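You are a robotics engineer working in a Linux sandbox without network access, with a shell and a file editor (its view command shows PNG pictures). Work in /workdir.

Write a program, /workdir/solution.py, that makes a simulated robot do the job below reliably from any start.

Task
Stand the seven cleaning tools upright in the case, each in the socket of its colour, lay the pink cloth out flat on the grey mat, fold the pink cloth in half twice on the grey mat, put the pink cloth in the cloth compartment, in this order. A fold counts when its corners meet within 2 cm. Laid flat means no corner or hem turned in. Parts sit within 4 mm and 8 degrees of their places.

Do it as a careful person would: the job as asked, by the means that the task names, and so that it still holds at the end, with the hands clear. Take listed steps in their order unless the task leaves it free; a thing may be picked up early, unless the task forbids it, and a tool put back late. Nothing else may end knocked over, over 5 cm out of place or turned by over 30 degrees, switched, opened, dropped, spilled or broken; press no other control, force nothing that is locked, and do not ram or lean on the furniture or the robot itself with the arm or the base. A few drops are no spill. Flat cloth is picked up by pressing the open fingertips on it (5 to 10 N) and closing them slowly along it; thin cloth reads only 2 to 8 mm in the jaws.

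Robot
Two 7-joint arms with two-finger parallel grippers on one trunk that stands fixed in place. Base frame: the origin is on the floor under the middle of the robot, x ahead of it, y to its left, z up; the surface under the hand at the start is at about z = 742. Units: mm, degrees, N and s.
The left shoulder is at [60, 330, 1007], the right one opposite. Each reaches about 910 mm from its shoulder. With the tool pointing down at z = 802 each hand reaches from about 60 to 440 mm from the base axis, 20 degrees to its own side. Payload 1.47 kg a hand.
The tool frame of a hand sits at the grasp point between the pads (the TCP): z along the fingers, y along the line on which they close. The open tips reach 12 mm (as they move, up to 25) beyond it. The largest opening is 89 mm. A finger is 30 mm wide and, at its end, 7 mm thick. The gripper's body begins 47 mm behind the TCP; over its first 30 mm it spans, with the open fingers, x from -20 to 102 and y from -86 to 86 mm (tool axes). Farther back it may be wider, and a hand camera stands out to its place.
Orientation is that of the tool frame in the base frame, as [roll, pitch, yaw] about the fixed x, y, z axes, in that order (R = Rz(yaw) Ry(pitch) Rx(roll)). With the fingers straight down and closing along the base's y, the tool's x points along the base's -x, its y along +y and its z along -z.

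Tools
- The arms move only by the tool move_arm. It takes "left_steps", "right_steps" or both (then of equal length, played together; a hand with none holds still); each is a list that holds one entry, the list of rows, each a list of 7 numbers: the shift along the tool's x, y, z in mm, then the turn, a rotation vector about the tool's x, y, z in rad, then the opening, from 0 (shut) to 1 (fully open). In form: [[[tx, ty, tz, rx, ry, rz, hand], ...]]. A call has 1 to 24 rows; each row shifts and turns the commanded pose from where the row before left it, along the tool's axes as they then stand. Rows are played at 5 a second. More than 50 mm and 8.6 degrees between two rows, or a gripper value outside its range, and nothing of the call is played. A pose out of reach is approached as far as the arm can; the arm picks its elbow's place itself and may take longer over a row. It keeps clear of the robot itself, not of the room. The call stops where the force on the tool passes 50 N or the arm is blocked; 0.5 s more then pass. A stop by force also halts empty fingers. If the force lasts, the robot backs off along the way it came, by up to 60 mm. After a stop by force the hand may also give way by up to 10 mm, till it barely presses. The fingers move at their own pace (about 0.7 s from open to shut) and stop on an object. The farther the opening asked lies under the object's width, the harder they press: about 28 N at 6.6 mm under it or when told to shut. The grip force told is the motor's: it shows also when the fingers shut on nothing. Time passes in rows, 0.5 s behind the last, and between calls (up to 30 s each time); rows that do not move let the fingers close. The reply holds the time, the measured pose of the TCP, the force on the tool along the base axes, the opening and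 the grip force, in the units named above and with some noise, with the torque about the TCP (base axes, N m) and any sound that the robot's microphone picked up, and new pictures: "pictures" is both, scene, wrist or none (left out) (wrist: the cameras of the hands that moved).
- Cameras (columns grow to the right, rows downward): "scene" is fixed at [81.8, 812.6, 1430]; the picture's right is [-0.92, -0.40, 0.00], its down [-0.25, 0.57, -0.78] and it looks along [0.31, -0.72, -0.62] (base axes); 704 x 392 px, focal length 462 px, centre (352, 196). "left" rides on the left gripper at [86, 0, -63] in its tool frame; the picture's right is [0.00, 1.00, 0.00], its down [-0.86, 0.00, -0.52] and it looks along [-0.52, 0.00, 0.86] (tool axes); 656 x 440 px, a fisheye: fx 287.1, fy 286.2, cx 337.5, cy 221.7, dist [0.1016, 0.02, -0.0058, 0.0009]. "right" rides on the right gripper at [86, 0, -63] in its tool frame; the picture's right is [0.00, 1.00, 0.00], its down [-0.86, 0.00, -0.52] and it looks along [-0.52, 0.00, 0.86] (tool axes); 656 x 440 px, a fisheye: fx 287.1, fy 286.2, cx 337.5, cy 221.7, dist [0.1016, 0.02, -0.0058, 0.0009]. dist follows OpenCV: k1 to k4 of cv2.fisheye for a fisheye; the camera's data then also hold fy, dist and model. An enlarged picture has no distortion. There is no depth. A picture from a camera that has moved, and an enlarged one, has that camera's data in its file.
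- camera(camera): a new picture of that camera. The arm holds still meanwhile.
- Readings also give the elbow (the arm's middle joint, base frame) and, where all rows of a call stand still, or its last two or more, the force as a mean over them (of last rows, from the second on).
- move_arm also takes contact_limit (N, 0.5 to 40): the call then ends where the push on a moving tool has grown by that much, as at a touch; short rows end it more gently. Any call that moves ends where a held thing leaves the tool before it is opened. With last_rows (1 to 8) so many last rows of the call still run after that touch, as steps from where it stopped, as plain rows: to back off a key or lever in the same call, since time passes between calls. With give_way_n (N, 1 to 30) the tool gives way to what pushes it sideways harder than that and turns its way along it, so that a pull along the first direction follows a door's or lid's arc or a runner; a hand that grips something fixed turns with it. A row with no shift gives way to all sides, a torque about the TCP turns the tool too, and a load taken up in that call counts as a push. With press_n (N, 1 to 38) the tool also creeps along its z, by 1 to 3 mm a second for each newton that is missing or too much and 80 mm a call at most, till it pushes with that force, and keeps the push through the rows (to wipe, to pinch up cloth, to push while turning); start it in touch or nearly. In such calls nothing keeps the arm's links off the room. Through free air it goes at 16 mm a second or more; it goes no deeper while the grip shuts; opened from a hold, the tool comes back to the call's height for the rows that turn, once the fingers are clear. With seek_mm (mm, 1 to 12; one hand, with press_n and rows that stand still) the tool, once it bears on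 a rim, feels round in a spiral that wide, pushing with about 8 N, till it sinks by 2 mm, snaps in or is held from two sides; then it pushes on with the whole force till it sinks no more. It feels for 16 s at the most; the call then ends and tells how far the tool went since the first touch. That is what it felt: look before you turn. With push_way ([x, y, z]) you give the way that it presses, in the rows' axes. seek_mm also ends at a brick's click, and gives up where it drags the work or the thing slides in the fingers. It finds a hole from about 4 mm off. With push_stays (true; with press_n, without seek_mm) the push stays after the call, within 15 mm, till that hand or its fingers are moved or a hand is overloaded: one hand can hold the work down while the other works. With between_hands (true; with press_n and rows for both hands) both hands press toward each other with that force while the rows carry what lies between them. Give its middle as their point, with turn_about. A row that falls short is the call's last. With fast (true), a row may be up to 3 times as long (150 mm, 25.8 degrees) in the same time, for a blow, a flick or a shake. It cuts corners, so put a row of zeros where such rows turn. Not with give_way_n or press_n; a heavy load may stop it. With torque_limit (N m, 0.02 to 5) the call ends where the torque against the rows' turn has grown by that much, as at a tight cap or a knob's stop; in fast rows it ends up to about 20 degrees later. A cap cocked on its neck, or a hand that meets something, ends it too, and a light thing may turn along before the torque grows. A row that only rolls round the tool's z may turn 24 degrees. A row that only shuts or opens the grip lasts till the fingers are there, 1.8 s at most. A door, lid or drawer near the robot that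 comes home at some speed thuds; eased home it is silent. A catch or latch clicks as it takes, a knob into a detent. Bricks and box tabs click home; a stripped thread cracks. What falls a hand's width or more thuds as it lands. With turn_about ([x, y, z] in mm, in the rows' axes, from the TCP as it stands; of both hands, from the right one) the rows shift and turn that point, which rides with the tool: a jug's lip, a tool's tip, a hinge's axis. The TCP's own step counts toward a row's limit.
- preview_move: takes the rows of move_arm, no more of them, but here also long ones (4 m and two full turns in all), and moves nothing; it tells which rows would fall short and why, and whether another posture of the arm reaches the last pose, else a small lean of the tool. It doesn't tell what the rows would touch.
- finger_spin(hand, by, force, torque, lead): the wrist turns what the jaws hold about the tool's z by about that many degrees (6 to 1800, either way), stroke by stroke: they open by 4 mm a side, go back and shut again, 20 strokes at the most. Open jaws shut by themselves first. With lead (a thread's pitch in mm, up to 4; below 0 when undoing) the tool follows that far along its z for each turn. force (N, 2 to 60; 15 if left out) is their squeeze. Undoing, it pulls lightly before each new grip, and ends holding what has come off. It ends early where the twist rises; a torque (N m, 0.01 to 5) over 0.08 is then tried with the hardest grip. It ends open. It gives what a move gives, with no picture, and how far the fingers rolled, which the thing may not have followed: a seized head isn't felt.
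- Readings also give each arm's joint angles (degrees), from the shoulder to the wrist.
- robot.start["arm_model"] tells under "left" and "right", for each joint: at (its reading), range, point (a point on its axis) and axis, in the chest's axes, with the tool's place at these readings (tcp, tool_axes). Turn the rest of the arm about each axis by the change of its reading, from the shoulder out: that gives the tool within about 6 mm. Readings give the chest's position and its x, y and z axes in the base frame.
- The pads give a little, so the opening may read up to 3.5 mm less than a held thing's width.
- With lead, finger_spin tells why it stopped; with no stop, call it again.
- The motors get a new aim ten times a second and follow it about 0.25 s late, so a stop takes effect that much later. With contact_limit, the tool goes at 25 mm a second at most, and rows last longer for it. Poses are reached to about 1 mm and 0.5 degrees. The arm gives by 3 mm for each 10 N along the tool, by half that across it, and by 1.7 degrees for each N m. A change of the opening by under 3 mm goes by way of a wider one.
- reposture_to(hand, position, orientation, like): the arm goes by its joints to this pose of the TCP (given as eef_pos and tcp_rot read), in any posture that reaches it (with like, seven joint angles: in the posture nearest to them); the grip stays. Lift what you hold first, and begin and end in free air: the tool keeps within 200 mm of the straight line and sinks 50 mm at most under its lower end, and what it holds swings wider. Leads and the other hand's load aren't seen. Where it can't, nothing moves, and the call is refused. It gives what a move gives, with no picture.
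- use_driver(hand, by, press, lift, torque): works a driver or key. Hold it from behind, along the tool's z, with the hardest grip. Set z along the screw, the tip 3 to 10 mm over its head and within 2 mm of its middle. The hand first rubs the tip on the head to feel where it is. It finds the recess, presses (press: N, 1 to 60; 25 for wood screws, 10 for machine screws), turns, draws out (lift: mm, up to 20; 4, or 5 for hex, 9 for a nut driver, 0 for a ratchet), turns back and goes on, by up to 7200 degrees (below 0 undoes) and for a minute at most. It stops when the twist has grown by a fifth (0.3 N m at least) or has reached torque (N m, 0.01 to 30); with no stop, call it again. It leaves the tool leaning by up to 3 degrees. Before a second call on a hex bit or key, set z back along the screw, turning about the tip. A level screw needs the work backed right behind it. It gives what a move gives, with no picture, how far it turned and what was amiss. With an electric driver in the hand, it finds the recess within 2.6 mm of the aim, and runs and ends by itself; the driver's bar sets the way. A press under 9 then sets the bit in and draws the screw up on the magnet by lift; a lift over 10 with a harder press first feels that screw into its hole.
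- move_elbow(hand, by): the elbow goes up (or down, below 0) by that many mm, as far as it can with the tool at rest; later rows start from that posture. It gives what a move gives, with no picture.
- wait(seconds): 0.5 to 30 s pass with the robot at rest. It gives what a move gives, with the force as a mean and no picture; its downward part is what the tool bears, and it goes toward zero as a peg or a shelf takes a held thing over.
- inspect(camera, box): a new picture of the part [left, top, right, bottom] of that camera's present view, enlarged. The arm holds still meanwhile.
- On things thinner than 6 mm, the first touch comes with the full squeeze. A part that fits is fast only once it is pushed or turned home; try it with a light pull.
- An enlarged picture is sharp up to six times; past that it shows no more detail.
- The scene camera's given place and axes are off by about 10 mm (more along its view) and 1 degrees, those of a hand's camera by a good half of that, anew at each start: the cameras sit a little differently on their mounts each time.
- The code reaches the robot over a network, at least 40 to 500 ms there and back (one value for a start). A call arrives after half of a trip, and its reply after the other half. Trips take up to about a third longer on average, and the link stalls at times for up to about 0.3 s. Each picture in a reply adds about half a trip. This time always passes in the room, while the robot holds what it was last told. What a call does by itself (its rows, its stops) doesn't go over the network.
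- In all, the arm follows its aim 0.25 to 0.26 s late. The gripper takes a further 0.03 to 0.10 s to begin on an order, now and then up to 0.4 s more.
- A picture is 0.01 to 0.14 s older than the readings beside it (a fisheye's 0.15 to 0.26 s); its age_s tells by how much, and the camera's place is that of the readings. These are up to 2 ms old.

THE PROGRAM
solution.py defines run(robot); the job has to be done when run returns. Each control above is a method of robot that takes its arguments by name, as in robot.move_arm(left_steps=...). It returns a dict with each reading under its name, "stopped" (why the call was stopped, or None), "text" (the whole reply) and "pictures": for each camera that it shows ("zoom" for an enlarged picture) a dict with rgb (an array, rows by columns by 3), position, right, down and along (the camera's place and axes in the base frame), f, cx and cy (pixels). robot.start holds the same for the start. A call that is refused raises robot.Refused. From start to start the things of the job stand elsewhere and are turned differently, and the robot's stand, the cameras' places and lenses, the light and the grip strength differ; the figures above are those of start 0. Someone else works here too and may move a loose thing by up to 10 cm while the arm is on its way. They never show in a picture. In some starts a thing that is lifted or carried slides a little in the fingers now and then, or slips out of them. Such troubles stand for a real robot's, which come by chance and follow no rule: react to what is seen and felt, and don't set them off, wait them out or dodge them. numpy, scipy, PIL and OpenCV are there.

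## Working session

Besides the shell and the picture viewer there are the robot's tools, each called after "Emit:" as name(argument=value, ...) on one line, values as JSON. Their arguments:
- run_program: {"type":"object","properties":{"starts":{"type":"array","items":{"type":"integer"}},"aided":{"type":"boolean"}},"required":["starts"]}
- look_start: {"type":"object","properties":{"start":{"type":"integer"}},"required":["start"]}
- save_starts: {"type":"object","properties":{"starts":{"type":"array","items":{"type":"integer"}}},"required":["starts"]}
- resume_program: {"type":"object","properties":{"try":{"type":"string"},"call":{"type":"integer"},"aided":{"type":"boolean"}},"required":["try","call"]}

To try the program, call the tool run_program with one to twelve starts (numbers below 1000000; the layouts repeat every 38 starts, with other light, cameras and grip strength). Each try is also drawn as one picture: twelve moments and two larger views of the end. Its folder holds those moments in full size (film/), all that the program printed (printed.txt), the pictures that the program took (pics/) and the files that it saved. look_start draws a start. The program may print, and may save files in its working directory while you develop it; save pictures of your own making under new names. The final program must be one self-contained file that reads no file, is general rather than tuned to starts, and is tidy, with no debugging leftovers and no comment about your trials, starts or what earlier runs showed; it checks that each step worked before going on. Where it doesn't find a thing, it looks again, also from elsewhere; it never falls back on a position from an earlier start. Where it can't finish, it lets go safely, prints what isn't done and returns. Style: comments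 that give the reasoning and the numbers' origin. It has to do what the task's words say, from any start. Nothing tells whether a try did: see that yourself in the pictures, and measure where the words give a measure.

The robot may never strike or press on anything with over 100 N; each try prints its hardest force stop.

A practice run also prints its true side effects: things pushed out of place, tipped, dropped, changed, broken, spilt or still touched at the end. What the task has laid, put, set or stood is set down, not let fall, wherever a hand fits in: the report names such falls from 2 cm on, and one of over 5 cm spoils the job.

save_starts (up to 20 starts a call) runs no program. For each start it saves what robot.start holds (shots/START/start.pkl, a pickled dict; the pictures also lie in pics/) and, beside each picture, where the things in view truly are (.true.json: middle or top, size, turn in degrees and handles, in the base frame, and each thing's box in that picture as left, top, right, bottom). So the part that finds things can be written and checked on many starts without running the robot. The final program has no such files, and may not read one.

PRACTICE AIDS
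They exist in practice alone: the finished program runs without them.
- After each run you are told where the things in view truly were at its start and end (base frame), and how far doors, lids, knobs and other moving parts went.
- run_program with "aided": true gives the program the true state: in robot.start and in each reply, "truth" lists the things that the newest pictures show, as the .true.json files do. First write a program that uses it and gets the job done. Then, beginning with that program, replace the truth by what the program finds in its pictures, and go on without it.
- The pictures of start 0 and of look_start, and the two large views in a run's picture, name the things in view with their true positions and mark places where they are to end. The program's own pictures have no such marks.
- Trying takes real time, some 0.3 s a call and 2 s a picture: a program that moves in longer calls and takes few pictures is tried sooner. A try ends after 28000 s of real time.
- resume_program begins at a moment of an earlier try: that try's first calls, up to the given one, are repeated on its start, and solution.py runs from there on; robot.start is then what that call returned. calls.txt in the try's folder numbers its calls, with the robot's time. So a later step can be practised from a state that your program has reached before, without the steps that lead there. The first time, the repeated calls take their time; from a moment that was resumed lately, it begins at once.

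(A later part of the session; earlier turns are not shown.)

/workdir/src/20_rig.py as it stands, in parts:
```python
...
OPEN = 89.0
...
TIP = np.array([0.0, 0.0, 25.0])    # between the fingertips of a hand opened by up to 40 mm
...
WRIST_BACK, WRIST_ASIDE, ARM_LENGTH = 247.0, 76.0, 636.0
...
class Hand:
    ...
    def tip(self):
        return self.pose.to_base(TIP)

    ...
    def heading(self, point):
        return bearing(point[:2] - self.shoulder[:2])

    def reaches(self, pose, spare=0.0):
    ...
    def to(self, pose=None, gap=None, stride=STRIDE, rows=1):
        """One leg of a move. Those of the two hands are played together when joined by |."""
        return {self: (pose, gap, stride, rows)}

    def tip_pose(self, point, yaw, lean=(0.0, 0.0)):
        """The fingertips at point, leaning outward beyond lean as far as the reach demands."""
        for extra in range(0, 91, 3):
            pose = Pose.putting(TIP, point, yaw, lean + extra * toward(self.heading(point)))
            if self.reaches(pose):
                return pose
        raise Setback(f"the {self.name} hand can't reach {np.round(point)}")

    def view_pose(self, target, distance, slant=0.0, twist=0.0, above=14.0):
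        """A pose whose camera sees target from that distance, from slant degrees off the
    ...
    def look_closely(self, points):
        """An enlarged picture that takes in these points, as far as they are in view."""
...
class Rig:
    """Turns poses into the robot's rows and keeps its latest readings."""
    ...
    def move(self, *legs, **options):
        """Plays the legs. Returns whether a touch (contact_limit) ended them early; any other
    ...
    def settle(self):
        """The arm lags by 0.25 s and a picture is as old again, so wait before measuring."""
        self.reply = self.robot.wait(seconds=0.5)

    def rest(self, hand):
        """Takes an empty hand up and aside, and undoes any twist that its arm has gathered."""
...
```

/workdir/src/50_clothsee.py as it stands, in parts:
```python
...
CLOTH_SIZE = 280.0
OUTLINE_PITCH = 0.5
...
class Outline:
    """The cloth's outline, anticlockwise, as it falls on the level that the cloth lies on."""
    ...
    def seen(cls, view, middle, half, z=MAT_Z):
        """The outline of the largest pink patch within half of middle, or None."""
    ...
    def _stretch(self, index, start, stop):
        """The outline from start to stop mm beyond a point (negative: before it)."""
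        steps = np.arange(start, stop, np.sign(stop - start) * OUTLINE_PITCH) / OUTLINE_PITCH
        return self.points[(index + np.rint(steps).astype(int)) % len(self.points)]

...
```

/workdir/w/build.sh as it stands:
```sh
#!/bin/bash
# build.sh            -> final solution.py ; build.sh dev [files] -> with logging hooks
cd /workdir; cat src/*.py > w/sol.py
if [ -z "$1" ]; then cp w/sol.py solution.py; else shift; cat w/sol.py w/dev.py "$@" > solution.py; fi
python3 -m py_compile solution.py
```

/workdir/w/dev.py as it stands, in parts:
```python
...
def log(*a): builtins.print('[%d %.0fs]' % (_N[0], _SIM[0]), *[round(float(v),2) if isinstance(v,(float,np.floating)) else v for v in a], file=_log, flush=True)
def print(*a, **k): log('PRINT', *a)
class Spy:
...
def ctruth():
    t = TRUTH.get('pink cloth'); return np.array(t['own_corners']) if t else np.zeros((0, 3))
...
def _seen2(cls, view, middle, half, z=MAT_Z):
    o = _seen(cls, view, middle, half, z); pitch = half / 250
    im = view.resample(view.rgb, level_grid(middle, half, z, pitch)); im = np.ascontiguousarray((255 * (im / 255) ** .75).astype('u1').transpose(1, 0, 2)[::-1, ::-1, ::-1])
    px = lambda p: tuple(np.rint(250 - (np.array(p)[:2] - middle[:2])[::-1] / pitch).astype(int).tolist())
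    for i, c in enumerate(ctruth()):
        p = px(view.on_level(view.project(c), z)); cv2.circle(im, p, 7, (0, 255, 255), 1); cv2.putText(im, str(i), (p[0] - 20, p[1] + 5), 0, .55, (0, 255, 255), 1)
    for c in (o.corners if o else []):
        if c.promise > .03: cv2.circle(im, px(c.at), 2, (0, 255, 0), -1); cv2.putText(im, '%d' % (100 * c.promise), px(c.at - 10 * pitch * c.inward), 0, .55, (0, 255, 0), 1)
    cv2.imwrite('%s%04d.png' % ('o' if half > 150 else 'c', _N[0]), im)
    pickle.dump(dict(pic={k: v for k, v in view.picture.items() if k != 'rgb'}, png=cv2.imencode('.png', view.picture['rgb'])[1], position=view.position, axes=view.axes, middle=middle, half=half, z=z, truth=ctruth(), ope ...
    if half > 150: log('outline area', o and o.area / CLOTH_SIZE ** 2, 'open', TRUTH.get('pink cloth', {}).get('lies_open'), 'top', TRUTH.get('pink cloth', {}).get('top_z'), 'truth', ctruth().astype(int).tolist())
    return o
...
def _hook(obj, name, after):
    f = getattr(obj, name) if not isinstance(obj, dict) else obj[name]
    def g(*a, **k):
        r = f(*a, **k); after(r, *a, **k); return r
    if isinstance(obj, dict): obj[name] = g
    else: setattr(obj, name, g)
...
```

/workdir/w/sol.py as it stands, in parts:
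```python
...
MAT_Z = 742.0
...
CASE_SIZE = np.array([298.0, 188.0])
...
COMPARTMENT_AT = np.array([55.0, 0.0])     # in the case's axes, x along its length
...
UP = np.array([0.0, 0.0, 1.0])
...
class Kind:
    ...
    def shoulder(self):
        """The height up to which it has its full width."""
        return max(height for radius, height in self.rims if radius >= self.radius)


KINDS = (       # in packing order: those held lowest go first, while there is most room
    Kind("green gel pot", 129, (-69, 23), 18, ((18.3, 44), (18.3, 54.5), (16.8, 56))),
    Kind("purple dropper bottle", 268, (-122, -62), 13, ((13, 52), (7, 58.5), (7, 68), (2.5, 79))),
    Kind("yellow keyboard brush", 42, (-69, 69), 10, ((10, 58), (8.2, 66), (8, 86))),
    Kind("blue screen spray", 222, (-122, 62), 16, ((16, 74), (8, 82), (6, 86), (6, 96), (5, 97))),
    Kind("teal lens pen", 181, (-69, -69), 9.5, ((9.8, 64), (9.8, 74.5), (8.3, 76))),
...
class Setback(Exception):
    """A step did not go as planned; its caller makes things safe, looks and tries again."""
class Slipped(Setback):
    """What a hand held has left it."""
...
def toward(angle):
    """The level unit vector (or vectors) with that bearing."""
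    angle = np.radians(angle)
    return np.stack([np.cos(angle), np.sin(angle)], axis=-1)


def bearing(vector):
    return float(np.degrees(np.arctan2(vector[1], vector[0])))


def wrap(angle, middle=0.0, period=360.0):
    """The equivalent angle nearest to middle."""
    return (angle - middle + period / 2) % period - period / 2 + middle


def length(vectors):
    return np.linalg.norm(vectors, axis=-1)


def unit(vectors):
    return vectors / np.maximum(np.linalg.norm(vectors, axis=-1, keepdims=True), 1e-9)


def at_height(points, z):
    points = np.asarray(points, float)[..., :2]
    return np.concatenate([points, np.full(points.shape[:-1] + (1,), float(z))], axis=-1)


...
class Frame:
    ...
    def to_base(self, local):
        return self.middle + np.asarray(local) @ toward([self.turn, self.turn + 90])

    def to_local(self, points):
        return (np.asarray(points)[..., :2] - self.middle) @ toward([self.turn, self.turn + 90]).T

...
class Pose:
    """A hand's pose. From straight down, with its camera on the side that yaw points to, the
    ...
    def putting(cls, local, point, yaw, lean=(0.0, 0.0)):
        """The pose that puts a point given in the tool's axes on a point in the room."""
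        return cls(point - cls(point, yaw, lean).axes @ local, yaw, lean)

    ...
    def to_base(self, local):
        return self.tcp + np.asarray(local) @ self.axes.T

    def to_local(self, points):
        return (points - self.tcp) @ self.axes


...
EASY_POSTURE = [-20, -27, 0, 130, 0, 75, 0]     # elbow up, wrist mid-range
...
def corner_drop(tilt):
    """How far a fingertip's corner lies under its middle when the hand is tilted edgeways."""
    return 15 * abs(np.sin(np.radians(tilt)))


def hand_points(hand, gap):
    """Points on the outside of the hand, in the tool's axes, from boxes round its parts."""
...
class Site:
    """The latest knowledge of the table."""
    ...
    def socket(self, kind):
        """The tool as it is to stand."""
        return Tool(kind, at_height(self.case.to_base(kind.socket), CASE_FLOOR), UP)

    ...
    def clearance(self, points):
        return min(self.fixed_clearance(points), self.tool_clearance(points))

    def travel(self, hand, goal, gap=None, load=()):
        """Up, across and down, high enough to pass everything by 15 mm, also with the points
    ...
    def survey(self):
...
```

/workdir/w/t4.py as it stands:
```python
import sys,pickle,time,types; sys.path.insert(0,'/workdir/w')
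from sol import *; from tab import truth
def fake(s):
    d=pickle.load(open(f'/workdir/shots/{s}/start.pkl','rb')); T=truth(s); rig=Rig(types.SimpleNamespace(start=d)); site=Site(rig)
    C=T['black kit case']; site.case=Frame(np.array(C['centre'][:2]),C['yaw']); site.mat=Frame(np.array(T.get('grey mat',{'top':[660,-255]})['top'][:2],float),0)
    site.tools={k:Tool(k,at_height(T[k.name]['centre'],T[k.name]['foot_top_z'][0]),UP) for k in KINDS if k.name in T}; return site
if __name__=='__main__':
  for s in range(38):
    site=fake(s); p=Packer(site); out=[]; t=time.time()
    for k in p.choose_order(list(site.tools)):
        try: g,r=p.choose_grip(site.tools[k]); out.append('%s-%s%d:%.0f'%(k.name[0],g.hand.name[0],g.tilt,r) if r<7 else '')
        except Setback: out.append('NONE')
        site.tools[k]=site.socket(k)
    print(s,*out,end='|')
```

```bash
cd /workdir; cat src/40_tools.py
```

```text
# ------------------------------------------------------------------------------------------
# Packing the tools
# ------------------------------------------------------------------------------------------
SOCKET_DEPTH = CASE_TOP - CASE_FLOOR
SIDE_ROOM = 5.0     # between each open finger and the tool; neighbours stand from 18 mm away
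GOOD_CLEARANCE = 4.0


@dataclass(frozen=True)
class Grip:
    """A way to hold a tool: the fingertips at a height on it, and the hand tilted from its axis
    toward the camera's side, about the line on which the fingers close."""
    hand: Hand
    kind: Kind
    tilt: float
    height: float

    @classmethod
    def for_packing(cls, hand, kind, tilt):
        """With 22 mm of the pads on the tool, as long as that leaves 5 mm over the case."""
        return cls(hand, kind, tilt, max(kind.shoulder - 22, SOCKET_DEPTH + 5 + corner_drop(tilt)))

    @property
    def gap(self):
        return 2 * (self.kind.radius + SIDE_ROOM)

    def pose(self, tool, yaw):
        """The hand's pose on the upright tool."""
        return Pose.putting(TIP, tool.at(self.height), yaw, self.tilt * toward(yaw))


class Packer:
    """Takes the tools to their sockets."""

    def __init__(self, site):
        self.site, self.rig = site, site.rig
        self.loads = {}     # for a hand that holds a tool: the tool and the hand's pose as taken

    # -------------------------------------------------------------------------- planning
    def room(self, hand, pose, points, kind):
        """The hand's clearance at a pose on a tool, if it can get there and lift from there.
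        The fingers are meant to come close to case and table, so 2 mm are enough for those."""
        if not (hand.reaches(pose) and hand.reaches(pose + 120 * UP)):
            return -np.inf
        points = pose.to_base(points)
        fixed = self.site.fixed_clearance(points)
        return min(self.site.tool_clearance(points, kind), fixed if fixed < 2 else np.inf)

    def best_yaw(self, grip, tool):
        """The clearance and yaw of the roomiest way round that an upright tool can be held."""
        points, options = hand_points(grip.hand, grip.gap), []
        for twist in range(-112, 113, 7):
            yaw = grip.hand.heading(tool.foot) + twist
            room = self.room(grip.hand, grip.pose(tool, yaw), points, tool.kind)
            options.append((min(room, 14) - abs(twist) / 60, room, yaw))
        return max(options)[1:]

    def choose_grip(self, tool):
        """The straightest grip with room and reach both at the tool and at its socket (or else
        the roomiest), and its clearance."""
        options = []
        for tilt, hand in itertools.product((0, 10, 20, -10, 30, -20, 38, 46), self.rig.hands):
            grip = Grip.for_packing(hand, tool.kind, tilt)
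            options.append((grip, min(self.best_yaw(grip, at)[0] for at in (tool, self.site.socket(tool.kind)))))
            if options[-1][1] >= GOOD_CLEARANCE:
                break
        return max(options, key=lambda option: option[1])

    def choose_order(self, kinds):
        """The usual order; but a hand that has to lean out over the near sockets to reach the
        far ones must fill those first."""
        site, known = self.site, self.site.tools

        def tightest(order):
            site.tools, rooms = dict(known), [GOOD_CLEARANCE]
            for kind in order:
                rooms += [self.choose_grip(known[kind])[1]] if known[kind].upright else []
                site.tools[kind] = site.socket(kind)
            site.tools = known
            return min(rooms)

        def lateness(kind, weight):
            return KINDS.index(kind) - weight * length(site.socket(kind).foot - self.rig.left.shoulder)

        if tightest(kinds) >= GOOD_CLEARANCE:
            return kinds
        return max((sorted(kinds, key=lambda kind: lateness(kind, weight)) for weight in (0, 0.03, 0.1, 1)), key=tightest)

    def free_places(self, kind):
        """Places on the bare table with 40 mm of room round them, the roomiest first."""
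        site = self.site
        places = level_grid(site.mat.to_base(TABLE_FROM_MAT.mean(axis=0)), 400, TABLE_Z, 40).reshape(-1, 3)
        places = places[site.on_table(places, 60) & (site.ground(places) == TABLE_Z)]
        rooms = np.array([min(site.tool_clearance(place[None], kind), site.case_distance(place[None])[0],
                              site.mat.to_local(place)[1] - MAT_SIZE[1] / 2) for place in places])
        return [places[index] for index in np.argsort(-rooms) if rooms[index] > 40 + kind.radius]

    def grips_on_lying(self, tool, leans):
        """Each (grip, pose) with room on a lying tool. The fingers lean toward its foot by one
        of the given angles, with the camera toward its top (side 1) or toward its foot (-1)."""
        kind = tool.kind
        for (side, lean), share, hand in itertools.product(leans, (0.7, 0.5), self.rig.hands):
            grip = Grip(hand, kind, side * (90 - lean), share * kind.shoulder)
            fingers = -np.sin(np.radians(lean)) * tool.axis - np.cos(np.radians(lean)) * UP
            past_axis = (kind.radius - 3 - corner_drop(lean)) / -fingers[2]
            pose = Pose.putting(TIP, tool.at(grip.height) + past_axis * fingers,
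                                bearing(side * tool.axis), -lean * tool.axis[:2])
            if self.room(hand, pose, hand_points(hand, grip.gap), kind) > 2:
                yield grip, pose

    # -------------------------------------------------------------------------- moving
    def descend(self, hand, pose, heights):
        """Comes down on a pose in stages, each of which takes out what the last one missed.
        Going on downward keeps the play in the joints to one side."""
        for height in heights:
            self.rig.move(hand.to(pose + height * UP, stride=12))

    def held(self, hand):
        tool, pose = self.loads[hand]
        return tool.carried(pose, hand.pose)

    def take(self, grip, pose):
        """Takes a tool at about that pose. Someone may have moved it, or put another beside it,
        so the hand looks again from just above and feels its way down."""
        site, rig, hand, kind = self.site, self.rig, grip.hand, grip.kind
        rig.rest(rig.other(hand))
        expected = site.tools[kind]
        over = expected.hull()[:, 2].max() + 20 + corner_drop(length(pose.lean)) - pose.to_base(TIP)[2]
        site.travel(hand, pose + over * UP, grip.gap)
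        rig.settle()
        site.check_neighbours(hand.look(), expected)
        tool = refit_tool(hand.look_closely(expected.hull(30)), expected)
        if tool is None:
            raise Setback(f"the {kind.name} is no longer where it was")
        pose = pose.moved_with(expected.frame, tool.frame)
        self.descend(hand, pose, (over - 8, over - 14))
        if rig.move(hand.to(pose, stride=4), contact_limit=4) and hand.pose.tcp[2] > pose.tcp[2] + 4:
            raise Setback(f"the fingers met something on their way to the {kind.name}")
        rig.move(hand.to(gap=2 * kind.radius - 8, rows=2), hand.to(rows=2))
        if abs(hand.gap - 2 * kind.radius) > 4:
            raise Setback(f"the {kind.name} is not between the fingers")
        self.loads[hand] = tool.carried(pose, hand.pose), hand.pose
        del site.tools[kind]

    def release(self, hand):
        tool, gap = self.held(hand), hand.gap + 2 * SIDE_ROOM
        del self.loads[hand]
        self.rig.move(hand.to(gap=gap), hand.to(rows=2))
        self.rig.move(hand.to(hand.pose + (tool.hull()[:, 2].max() + 30 - hand.tip[2]) * UP, stride=12))

    def set_down(self, hand, pose):
        """Lowers a held tool until it bears on what is under it, and lets go."""
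        self.site.travel(hand, pose + 25 * UP, load=self.held(hand).hull())
        self.rig.move(hand.to(pose + -10 * UP, stride=2), contact_limit=3)
        self.release(hand)

    def insert(self, grip):
        site, rig, hand, kind = self.site, self.rig, grip.hand, grip.kind
        yaw = self.best_yaw(grip, site.socket(kind))[1]
        site.travel(hand, grip.pose(site.socket(kind), yaw) + (SOCKET_DEPTH + 30) * UP, load=self.held(hand).hull())
        # Seen from the same place, rings and tool share the camera's errors, which so cancel.
        rig.settle()
        if not site.follow_case(hand.look_closely(socket_field(site.case))):
            raise Setback("the case is no longer where it was")
        tool = refit_held(hand.look_closely(self.held(hand).hull(20)), self.held(hand), hand.pose)
        if tool is None:
            raise Setback(f"the {kind.name} has shifted too far in the fingers")
        axis = tool.axis @ hand.pose.axes
        tilt = np.degrees(np.arctan2(axis[0], -axis[2]))
        home = Pose.putting(hand.pose.to_local(tool.foot), site.socket(kind).foot, yaw, tilt * toward(yaw))
        self.descend(hand, home + SOCKET_DEPTH * UP, (20, 12, 6))
        rig.move(hand.to(home + -8 * UP, stride=2), contact_limit=4)
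        if hand.pose.tcp[2] - home.tcp[2] > 6:      # it bears on the rim or binds
            rig.move(hand.to(rows=3), press_n=8, seek_mm=4, push_way=(-UP @ hand.pose.axes).tolist())
        log('inserted', kind.name, hand.pose.tcp - home.tcp)
        if hand.pose.tcp[2] - home.tcp[2] > SOCKET_DEPTH / 2:
            raise Setback(f"the {kind.name} did not go into its socket")
        self.release(hand)
        site.tools[kind] = site.socket(kind)

    def stand_up(self, tool):
        """Stands a fallen tool on a free place. The hand can't go level so near the table, so
        it takes the tool at a slant and makes the quarter turn through the vertical. Where
        there is no room for that, the tool is first laid where there is."""
        kind, slants = tool.kind, ((1, 28), (-1, 45))
        places = self.free_places(kind)
        for (grip, pose), place in itertools.product(self.grips_on_lying(tool, slants), places):
            room, yaw = self.best_yaw(grip, Tool(kind, place, UP))
            if room > 3 * GOOD_CLEARANCE:
                self.take(grip, pose)
                foot = grip.hand.pose.to_local(self.held(grip.hand).foot)
                return self.set_down(grip.hand, Pose.putting(foot, place, yaw, grip.tilt * toward(yaw)))
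        steep = list(itertools.product((1, -1), (0, 20, -20)))
        for (grip, pose), place, turn in itertools.product(self.grips_on_lying(tool, steep), places, range(0, 360, 45)):
            axis = at_height(toward(turn), 0)
            laid = Tool(kind, place + kind.radius * UP - kind.height / 2 * axis, axis)
            goal = pose.moved_with(tool.frame, laid.frame) + (laid.foot[2] - tool.foot[2]) * UP
            if (self.room(grip.hand, goal, hand_points(grip.hand, grip.gap), kind) > GOOD_CLEARANCE
                    and any(self.grips_on_lying(laid, slants))):
                self.take(grip, pose)
                return self.set_down(grip.hand, goal)
        raise Setback(f"there is no way to stand the {kind.name} up")

    def let_go(self):
        """Puts back what a hand still holds, and takes the hands clear."""
        for hand in self.rig.hands:
            if hand in self.loads and hand.gap > hand.asked_gap + 3:
                self.set_down(hand, self.loads[hand][1])
            self.loads.pop(hand, None)
            if hand.tip[2] < TABLE_Z + 120:
                self.rig.move(hand.to(gap=max(hand.gap + 6, hand.asked_gap)), hand.to(hand.pose + 60 * UP, stride=12))
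            self.rig.rest(hand)

    def step(self):
        """Looks the table over and packs what is loose. Tells whether all was packed already."""
        site = self.site
        site.find_tools()
        loose = [kind for kind in KINDS if kind in site.tools and not site.packed(kind)]
        if not loose and len(site.tools) < len(KINDS):
            raise Setback("not found: " + ", ".join(kind.name for kind in KINDS if kind not in site.tools))
        for kind in self.choose_order(loose):
            tool = site.tools[kind]
            if not tool.upright:
                self.stand_up(tool)
                break
            grip, room = self.choose_grip(tool)
            if room <= 0:
                raise Setback(f"there is no room to pack the {kind.name}")
            self.take(grip, grip.pose(tool, self.best_yaw(grip, tool)[1]))
            self.insert(grip)
        return not loose
```

```bash
cd /workdir; python3 - <<'E'
import re
s=open('src/20_rig.py').read()
s=s.replace('''        """The fingertips at point, leaning outward beyond lean as far as the reach demands."""
        for extra in range(0, 91, 3):''','''        """The fingertips at point, leaning in or out from lean as far as the reach demands."""
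        for extra in sorted(range(-45, 91, 3), key=abs):''')
open('src/20_rig.py','w').write(s)
s=open('src/50_clothsee.py').read()
s=s.rstrip('\n')+'''

    def far_hems(self, corner):
        """(point, inward, doubt) for places on the two hems that do not end in a corner from
        which the cloth was drawn out. It runs straight from there, so a fold points at that
        corner, while the line of such a hem passes it at the cloth's width."""
        for index in range(0, len(self.points), int(5 / OUTLINE_PITCH)):
            piece = self._stretch(index, -16, 16)
            inward = toward(bearing(piece[-1] - piece[0]) + 90)
            offset = corner - self.points[index]
            sideways = np.sqrt(max(offset @ offset - CLOTH_SIZE ** 2, 0))
            off = np.degrees(np.arccos(unit(offset) @ inward) - np.arctan(sideways / CLOTH_SIZE))
            if length(offset) > CLOTH_SIZE - 20 and sideways < CLOTH_SIZE - 50:
                yield self.points[index], inward, abs(off) / 20 + np.ptp(piece @ inward) / 3 + sideways / 150


'''
open('src/50_clothsee.py','w').write(s)
E
cat > src/60_cloth.py <<'E'
# ------------------------------------------------------------------------------------------
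# Spreading, folding and stowing the cloth
# ------------------------------------------------------------------------------------------
PINCH_GAP = 38.0
BITE = 32.0         # one finger is set down this far inside the outline, the other outside
PINCH_DEPTH = BITE - PINCH_GAP / 2
PRESS = 7.0         # N
THINNEST = 0.7      # the fingers read under 0.3 mm on nothing and over 1 mm on cloth


def arm_clearance(poses):
    """The room between the two hands and wrists (55 mm in radius) at these poses."""
    shapes = []
    for hand, pose in poses.items():
        back = pose.to_local(hand.shoulder)
        wrist = pose.to_base(at_height(WRIST_ASIDE * unit(back[:2]), -WRIST_BACK))
        forearm = wrist + 200 * unit(hand.shoulder + 200 * UP - wrist)
        links = np.r_[np.linspace(pose.to_base(-WRIST_BACK * UP), wrist, 4), np.linspace(wrist, forearm, 8)]
        shapes.append([(pose.to_base(hand_points(hand, PINCH_GAP)), 0), (links, 55)])
    return min(cKDTree(a).query(b)[0].min() - radius_a - radius_b
               for (a, radius_a), (b, radius_b) in itertools.product(*shapes))


class Folder:
    """Handles the cloth."""

    def __init__(self, site):
        self.site, self.rig = site, site.rig

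    def over_mat(self, place, height):
        return at_height(self.site.mat.to_base(place), MAT_Z + height)

    def look(self, hand, aside=(0, 0)):
        middle = self.over_mat((0, 0), 0)
        self.rig.move(hand.to(hand.view_pose(self.over_mat(aside, 0), 420), OPEN))
        self.rig.settle()
        outline = Outline.seen(hand.look(), middle, 450)
        if outline is None:
            raise Setback("the cloth was not found")
        middle = (outline.points.min(axis=0) + outline.points.max(axis=0)) / 2
        points = at_height(outline.points + 12 * unit(outline.points - middle), MAT_Z)
        return Outline.seen(hand.look_closely(points), middle, 240)

    def pinch_poses(self, hand, middle, closing):
        """(cost, pose) for each way round that the hand can set its fingers down about middle."""
        points = hand_points(hand, PINCH_GAP)
        for yaw in (closing - 90, closing + 90):
            for tilt in (0, 10, -10, 20, -20, 30, -30):
                pose = Pose.putting(TIP, at_height(middle, MAT_Z + corner_drop(tilt)), yaw, tilt * toward(yaw))
                if hand.reaches(pose) and hand.reaches(pose + 70 * UP) and self.site.clearance((pose + 4 * UP).to_base(points)) > 4:
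                    yield abs(tilt) / 60 + (wrap(yaw - hand.heading(middle)) / 250) ** 2, pose
                    break

    def corner_poses(self, hand, corner):
        for off in (0, 40, -40):
            closing = bearing(corner.inward) + off
            middle = corner.at + PINCH_DEPTH / np.cos(np.radians(off)) * corner.inward
            for cost, pose in self.pinch_poses(hand, middle, closing):
                yield cost + abs(off) / 150, pose

    def partners(self, outline, corner, anchor, anchor_pose, drawn):
        hand = self.rig.other(anchor)
        options = []
        for other in outline.corners:
            if other.promise > 0.15 and -50 < length(other.at - corner) - CLOTH_SIZE < 20:
                options += [(cost - other.promise, pose) for cost, pose in self.corner_poses(hand, other)]
        if drawn:
            for point, inward, doubt in sorted(outline.far_hems(corner), key=lambda hem: hem[2])[:12]:
                options += [(1 + doubt + cost, pose)
                            for cost, pose in self.pinch_poses(hand, point + PINCH_DEPTH * inward, bearing(inward))]
        options.sort(key=lambda option: option[0])
        return next((option for option in options if arm_clearance({anchor: anchor_pose, hand: option[1]}) > 30), None)

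    def pinch(self, poses):
        rig = self.rig

        def legs(rise=None, **options):
            return dict(item for hand, pose in poses.items()
                        for item in hand.to(None if rise is None else pose + rise * UP, **options).items())

        for hand, pose in poses.items():
            self.site.travel(hand, pose + 60 * UP, PINCH_GAP)
        rig.move(legs(20, stride=20))
        rig.move(legs(2, stride=5), contact_limit=5)
        rig.move(legs(rows=4), legs(gap=0, rows=3), legs(rows=2), press_n=PRESS)
        rig.move(legs(10, stride=4), legs(30, stride=15))
        if any(hand.gap < THINNEST for hand in poses):
            raise Setback("the fingers did not catch the cloth")

    def draw_out(self, hand):
        side = hand.side
        trail = self.site.mat.turn - 40 * side
        yaw = wrap(trail, 0, 360)
        def at(along, height, lean):
            point = self.over_mat(np.array([-150, 125 * side]) + along * toward(-40 * side), height)
            return hand.tip_pose(point, yaw, lean * toward(trail))
        self.rig.move(hand.to(hand.tip_pose(at_height(hand.tip, MAT_Z + 200), hand.pose.yaw)),
                      hand.to(at(260, 420, 0)), hand.to(at(400, 400, 0)), hand.to(rows=3))
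        self.rig.move(hand.to(at(320, 350, 0), stride=30), hand.to(at(20, 45, 25), stride=35), hand.to(at(0, 20, 25), stride=20))

    def lay(self, yaws):
        rig, mat = self.rig, self.site.mat
        left, right = (mat.to_local(hand.tip) for hand in rig.hands)
        start = np.r_[(left + right) / 2, bearing(left - right), length(left - right), [hand.pose.yaw for hand in rig.hands]]

        def legs(state, height, lean=0, **options):
            x, y, across, width, *turned = state
            leg = {}
            for hand, yaw in zip(rig.hands, turned):
                point = self.over_mat(np.array([x, y]) + hand.side * width / 2 * toward(across), height)
                leg |= hand.to(hand.tip_pose(point, yaw, lean * toward(mat.turn)), **options)
            return leg

        high = CLOTH_SIZE + 20
        end = np.r_[30, 0, 90, start[3] - 15, yaws]
        rig.move(*(legs(start + share * (end - start), height) for share, height in ((0.1, 130), (0.4, 220), (0.7, 270), (1, high))))
        end[3] = 1.5 * CLOTH_SIZE
        if not rig.move(legs(end, high, stride=3), contact_limit=2):
            raise Slipped("the cloth did not come taut")
        width = length(rig.left.tip - rig.right.tip) - 8
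        log('taut', start[3], width, [h.gap for h in rig.hands])
        def at(x):
            return np.r_[x, 0, 90, width, yaws]
        rig.move(legs(at(30), high), legs(at(200), high - 20, stride=35), legs(at(200), high - 20, rows=3))
        rig.move(legs(at(110), CLOTH_SIZE - 55, stride=25), legs(at(-100), 40, 20, stride=30), legs(at(-135), 14, 20, stride=15))
        return width

    def release(self, *hands):
        rig = self.rig
        rig.move(dict(item for hand in hands for item in hand.to(gap=40, rows=3).items()))
        rig.move(dict(item for hand in hands for item in hand.to(hand.pose + np.array([-25, 15 * hand.side, 20]), stride=10).items()),
                 dict(item for hand in hands for item in hand.to(hand.pose + np.array([-25, 15 * hand.side, 130])).items()))

    def spread(self):
        rig = self.rig
        rig.rest(rig.left)
        outline = self.look(rig.right)
        corners = [corner for corner in outline.corners if corner.promise > 0.6]
        if len(corners) == 4 and outline.area > 0.9 * CLOTH_SIZE ** 2:
            return True
        options = []
        for corner, hand in itertools.product(outline.corners[:4], rig.hands):
            for cost, pose in self.corner_poses(hand, corner):
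                partner = corner.promise > 0.15 and self.partners(outline, corner.at, hand, pose, False)
                cost += -corner.promise + (partner[0] - 1 if partner else 0.3 * (hand is rig.right))
                options.append((cost, hand, pose, partner))
        cost, anchor, pose, partner = min(options, key=lambda option: option[0])
        log('anchor', anchor.name, cost, pose.to_base(TIP), pose.lean, partner and partner[0])
        other = rig.other(anchor)
        rig.rest(other)
        self.pinch({anchor: pose})
        if not partner:
            self.draw_out(anchor)
        for _ in range(3):
            if not partner:
                outline = self.look(other, (30, -50 * anchor.side))
                corner = anchor.tip[:2] + 20 * unit(anchor.tip[:2] - outline.middle)
                partner = self.partners(outline, corner, anchor, anchor.pose, True)
                log('partner', partner and (partner[0], partner[1].to_base(TIP), partner[1].lean))
            if not partner:
                break
            self.pinch({other: partner[1]})
            width = self.lay([0, 0])
            if partner[0] < 1 and width < CLOTH_SIZE - 10:
                self.release(anchor, other)
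                return False
            self.release(other)
            partner = None
        self.release(anchor)
        return False

    def let_go(self):
        rig = self.rig
        for hand in sorted(rig.hands, key=lambda hand: THINNEST < hand.gap < 15):
            if THINNEST < hand.gap < 15 and hand.tip[2] > MAT_Z + 40:
                if THINNEST < rig.other(hand).gap < 15:
                    self.release(rig.other(hand)); rig.rest(rig.other(hand))
                self.draw_out(hand)
            if hand.asked_gap < 30:
                self.release(hand)
            rig.rest(hand)


E
cat > w/exp3.py <<'E'
def run(robot):
    rig=Rig(Spy(robot)); site=Site(rig); L,R=rig.hands
    try:
        site.survey(); f=Folder(site)
        for i in range(3):
            try:
                if f.spread(): log('FLAT'); break
            except Setback as e:
                log('SETBACK',e); f.let_go()
            if _SIM[0]>230: rig.rest(L); f.look(R); break
        rig.rest(R)
    except Exception:
        log(traceback.format_exc()); rig.robot.wait(seconds=1); rig.robot.camera(camera='scene')
E
cat >> w/dev.py <<'E'
def tipshot(hand): hand.rig.settle(); return hand.look_closely(hand.pose.to_base(TIP + np.array([[0, -45, -35], [0, 45, 45]])))
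def _after_pinch(r, s, poses, *a, **k):
    for h in poses:
        tipshot(h); log('pinched', h.name, h.gap, 'nearest corner (tool axes from tip)', min((h.pose.to_local(c) - TIP for c in ctruth()), key=length, default=None))
_hook(Folder, 'pinch', _after_pinch)
E
sed -i "s/    o = _seen(cls, view, middle, half, z); pitch = half \/ 250/    o = _seen(cls, view, middle, half, z); pitch = half \/ 250\n    if half > 400: return o/" w/dev.py
w/build.sh dev w/exp3.py; cd w; python3 - <<'E'
from t4 import *
import time
for s in range(38):
    site=fake(s)
    d=min(site.mat.to_local(site.socket(k).foot)[1]-180-k.radius for k in KINDS); c=site.mat.to_local(site.case.corners(CASE_SIZE)); c=c[np.argmin(c[:,1])]
    print(s,site.mat.middle.astype(int),'tool%.0f'%d,'case%.0f@%.0f'%(c[1]-180,c[0]),'comp',site.case.to_base(COMPARTMENT_AT).astype(int),int(site.case.turn),end=' | ')
f=Folder(site);t=time.time(); L,R=site.rig.hands
p=list(f.pinch_poses(L,site.mat.to_base((-120,120)),0)); q=list(f.pinch_poses(R,site.mat.to_base((120,120)),90)); print(time.time()-t,[(a[1].yaw,b[1].yaw,arm_clearance({L:a[1],R:b[1]})) for a in p for b in q],time.time()-t)
E
```

```text
0 [ 410 -155] tool73 case55@-16 comp [594 180] 2 | 1 [ 560 -105] tool114 case36@210 comp [707 227] -17 | 2 [ 510 -155] tool117 case103@78 comp [664 339] 95 | 3 [ 560 -155] tool189 case165@-11 comp [726 327] 13 | 4 [610 -55] tool35 case6@66 comp [757 340] 44 | 5 [ 560 -155] tool80 case61@223 comp [729 303] 79 | 6 [510 -55] tool185 case97@240 comp [693 342] -20 | 7 [ 560 -155] tool268 case64@141 comp [614 189] -94 | 8 [ 560 -105] tool264 case60@11 comp [661 232] -88 | 9 [ 510 -155] tool234 case27@18 comp [594 166] -75 | 10 [ 560 -105] tool237 case32@164 comp [664 225] -108 | 11 [610  45] tool251 case45@219 comp [745 373] -96 |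 12 [ 510 -155] tool201 case-2@137 comp [593 144] -111 | 13 [ 410 -155] tool61 case40@98 comp [466 285] 76 | 14 [560 -55] tool175 case25@161 comp [709 282] -40 | 15 [ 560 -105] tool186 case84@201 comp [713 282] -24 | 16 [ 660 -255] tool36 case20@-15 comp [698 162] 101 | 17 [ 660 -255] tool376 case223@63 comp [713 280] -41 | 18 [ 410 -155] tool44 case22@155 comp [542 270] 71 | 19 [510 -55] tool74 case51@139 comp [632 400] 119 | 20 [ 510 -155] tool327 case117@10 comp [601 246] -83 | 21 [ 560 -155] tool64 case36@3 comp [689 246] 31 | 22 [ 610 -155] tool96 case72@12 comp [801 231] 12 | 23 [ 510 -155] tool250 case50@-37 comp [567 169] -90 | 24 [ 610 -155] tool167 case86@232 comp [781 229] -18 | 25 [ 610 -105] tool129 case84@22 comp [711 265] -172 | 26 [560 -55] tool69 case41@50 comp [726 357] 34 | 27 [ 610 -105] tool151 case137@48 comp [726 425] 97 | 28 [ 510 -155] tool197 case106@6 comp [569 252] -159 | 29 [ 510 -105] tool103 case78@26 comp [703 302] 17 | 30 [510 -55] tool109 case84@-8 comp [671 355] 16 | 31 [ 610 -155] tool243 case231@-35 comp [665 461] 91 | 32 [560 -55] tool53 case40@-50 comp [589 374] 94 | 33 [ 510 -155] tool45 case25@-37 comp [671 154] 3 | 34 [ 510 -155] tool55 case30@-60 comp [619 201] 16 | 35 [560 -55] tool89 case71@249 comp [612 303] 176 | 36 [ 610 -105] tool243 case34@108 comp [639 216] -99 | 37 [ 560 -105] tool190 case-11@110 comp [620 187] -113 | 0.007004976272583008 [(-90, 0, np.float64(-16.632588367863903)), (90, 0, np.float64(-26.805326430892773))] 0.01927042007446289
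```

```bash
cd /workdir; python3 - <<'E'
s=open('src/60_cloth.py').read()
s=s.replace('''        hand = self.rig.other(anchor)
        options = []
''','''        hand = self.rig.other(anchor)
        anchor_pose = self.aside(anchor, anchor_pose)
        options = []
''')
s=s.replace('''    def partners(self''','''    def aside(self, hand, pose):
        """The pose with the same fingertips in which a hand leans out of the other's way."""
        return hand.tip_pose(at_height(pose.to_base(TIP), MAT_Z + 20), pose.yaw, 28 * toward(-55 * hand.side))

    def partners(self''')
s=s.replace("hand.tip_pose(point, yaw, lean * toward(mat.turn))","hand.tip_pose(point, yaw, np.array([lean, -20 * hand.side]))")
s=s.replace('''        for _ in range(3):
            if not partner:
''','''        for _ in range(3):
            rig.move(anchor.to(self.aside(anchor, anchor.pose)))
            if not partner:
''')
open('src/60_cloth.py','w').write(s)
E
w/build.sh dev w/exp3.py; cd w; cat > t8.py <<'E'
# dry run of the cloth motions with a kinematic fake robot
from t4 import *
class Dry:
    def __init__(s,start): s.start=start; s.r=dict(start); s.n=0
    def move_arm(s,**k):
        for h,side in (('left',1),('right',-1)):
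            for row in k.get(h+'_steps',[[]])[0][:4 if k.get('contact_limit')==2 else 99]:
                assert length(np.array(row[:3]))<50.01 and np.degrees(length(np.array(row[3:6])))<8.61,row
                R=Rotation.from_euler('xyz',s.r[h+'_tcp_rot'],degrees=True)
                s.r[h+'_eef_pos']=s.r[h+'_eef_pos']+R.apply(row[:3]); s.r[h+'_tcp_rot']=(R*Rotation.from_rotvec(row[3:6])).as_euler('xyz',degrees=True); s.r[h+'_finger_gap']=max(2.4,89*row[6]); s.r[h+'_joint angles']=EASY_POSTURE
        s.n+=len(next(iter(k.values()))[0])*.2+.5
        s.r['stopped']='as much as was asked' if k.get('contact_limit')==2 else None; return s.r
    def __getattr__(s,n): return lambda **k: s.r
def dry(s):
    site=fake(s); site.tools={k:site.socket(k) for k in KINDS}; site.rig.robot=Dry(site.rig.robot.start)
    for h in site.rig.hands: site.rig.rest(h)
    return site
def poly(P): return Outline(np.concatenate([np.linspace(a,b,int(length(b-a)*2),endpoint=False) for a,b in zip(P,np.roll(P,-1,0))]))
if __name__=='__main__':
  for s in (0,1,11,16):
    site=dry(s); f=Folder(site); M=site.mat.to_base
    outs=iter([poly(M([(-60,-60),(60,-60),(60,60),(-60,60)])),poly(M([(-165,140),(40,-125),(140,-115),(130,-20)])),poly(M([(-140,140),(-140,-140),(140,-140),(140,140)]))])
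    f.look=lambda *a: next(outs); import sol; sol.log=print; t=time.time()
    f.spread(); print(s,site.rig.robot.n,time.time()-t)
E
python3 t8.py
```

```text
Traceback (most recent call last):
  File "/workdir/w/t8.py", line 24, in <module>
    f.spread(); print(s,site.rig.robot.n,time.time()-t)
    ~~~~~~~~^^
  File "/workdir/w/sol.py", line 1413, in spread
    partner = corner.promise > 0.15 and self.partners(outline, corner.at, hand, pose, False)
                                        ~~~~~~~~~~~~~^^^^^^^^^^^^^^^^^^^^^^^^^^^^^^^^^^^^^^^
  File "/workdir/w/sol.py", line 1331, in partners
    anchor_pose = self.aside(anchor, anchor_pose)
  File "/workdir/w/sol.py", line 1327, in aside
    return hand.tip_pose(at_height(pose.to_base(TIP), MAT_Z + 20), pose.yaw, 28 * toward(-55 * hand.side))
           ~~~~~~~~~~~~~^^^^^^^^^^^^^^^^^^^^^^^^^^^^^^^^^^^^^^^^^^^^^^^^^^^^^^^^^^^^^^^^^^^^^^^^^^^^^^^^^^
  File "/workdir/w/sol.py", line 305, in tip_pose
    raise Setback(f"the {self.name} hand can't reach {np.round(point)}")
sol.Setback: the left hand can't reach [ 362. -107.  762.]
```

```bash
cd /workdir; python3 - <<'E'
s=open('src/20_rig.py').read()
s=s.replace('''        """The fingertips at point, leaning in or out from lean as far as the reach demands."""
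''','''        """The fingertips at point, with yaw and lean as near to these as the arm allows."""
        yaw = self.heading(point) + np.clip(wrap(yaw - self.heading(point)), -135, 135)
''')
open('src/20_rig.py','w').write(s)
E
w/build.sh dev w/exp3.py; cd w; python3 t8.py
```

```text
anchor left -0.9916857200981222 [ 460.80761184 -104.19238816  742.        ] [ 0. -0.] None
partner (np.float64(2.3679299703577645), array([ 468.70645165, -265.06451653,  742.        ]), array([0., 0.]))
taut 314.3464440071263 314.32808035139306 [2.4, 2.4]
partner (np.float64(-0.8957748518184239), array([540.80761184, -24.19238816, 742.        ]), array([ 0., -0.]))
taut 267.11111510665813 268.09524916809 [2.4, 2.4]
0 84.8 0.4063887596130371
anchor left -0.9916891262584159 [ 509.19238816 -155.80761184  742.        ] [ 0. -0.] None
partner (np.float64(2.3682920078476615), array([ 618.70645165, -215.06451653,  742.        ]), array([0., 0.]))
taut 314.34596663809606 314.32765609999575 [2.4, 2.4]
partner (np.float64(-0.5698104668899893), array([690.80761184,  25.80761184, 747.13030215]), array([ 14.14213562, -14.14213562]))
taut 267.11136779531097 268.09564487165903 [2.4, 2.4]
1 86.19999999999997 0.3900442123413086
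anchor left -0.9898084476881758 [559.19238816  -5.80761184 742.        ] [ 0. -0.] None
partner (np.float64(2.372842349737271), array([668.70645165, -65.06451653, 742.        ]), array([0., 0.]))
taut 314.3470963351637 314.3285261977692 [2.4, 2.4]
partner None
11 59.49999999999999 0.2704935073852539
anchor right -0.67528565722071 [ 609.19238816 -204.19238816  742.        ] [0. 0.] None
partner (np.float64(2.033404215408123), array([ 524.85275112, -145.98032023,  742.        ]), array([ 0., -0.]))
taut 234.49067413806324 235.06641985030038 [2.4, 2.4]Traceback (most recent call last):
  File "/workdir/w/t8.py", line 24, in <module>
    f.spread(); print(s,site.rig.robot.n,time.time()-t)
    ~~~~~~~~^^
  File "/workdir/w/sol.py", line 1434, in spread
    width = self.lay([0, 0])
  File "/workdir/w/sol.py", line 1394, in lay
    rig.move(legs(at(30), high), legs(at(200), high - 20, stride=35), legs(at(200), high - 20, rows=3))
                                 ~~~~^^^^^^^^^^^^^^^^^^^^^^^^^^^^^^^
  File "/workdir/w/sol.py", line 1381, in legs
    leg |= hand.to(hand.tip_pose(point, yaw, np.array([lean, -20 * hand.side])), **options)
                   ~~~~~~~~~~~~~^^^^^^^^^^^^^^^^^^^^^^^^^^^^^^^^^^^^^^^^^^^^^^^
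  File "/workdir/w/sol.py", line 306, in tip_pose
    raise Setback(f"the {self.name} hand can't reach {np.round(point)}")
sol.Setback: the left hand can't reach [ 860. -137. 1022.]
```

```bash
cd /workdir; python3 - <<'E'
s=open('src/60_cloth.py').read()
s=s.replace('''        rig.move(legs(at(30), high), legs(at(200), high - 20, stride=35), legs(at(200), high - 20, rows=3))
        rig.move(legs(at(110), CLOTH_SIZE - 55, stride=25),''','''        far = max(x for x in range(0, 201, 10) if all(
            length(mat.to_base((x, hand.side * width / 2)) - hand.shoulder[:2]) < 865 for hand in rig.hands))
        rig.move(legs(at(30), high), legs(at(far), high - 20, stride=35), legs(at(far), high - 20, rows=3))
        rig.move(legs(at(far - 90), CLOTH_SIZE - 55, stride=25),''')
s=s.replace('''hand.to(at(260, 420, 0)), hand.to(at(400, 400, 0)), hand.to(rows=3))
        self.rig.move(hand.to(at(320, 350, 0), stride=30),''','''hand.to(at(far / 2, 420, 0)), hand.to(at(far, 400, 0)), hand.to(rows=3))
        self.rig.move(hand.to(at(far - 80, 350, 0), stride=30),''')
s=s.replace('''        def at(along, height, lean):''','''        far = max(x for x in range(0, 401, 10) if length(self.site.mat.to_base(np.array([-150, 125 * side]) + x * toward(-40 * side)) - hand.shoulder[:2]) < 865)
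        def at(along, height, lean):''')
open('src/60_cloth.py','w').write(s)
E
w/build.sh dev w/exp3.py; cd w; python3 t8.py | tail -2
```

```text
taut 248.3759886846945 249.44167511582248 [2.4, 2.4]
16 84.19999999999997 0.41957664489746094
```

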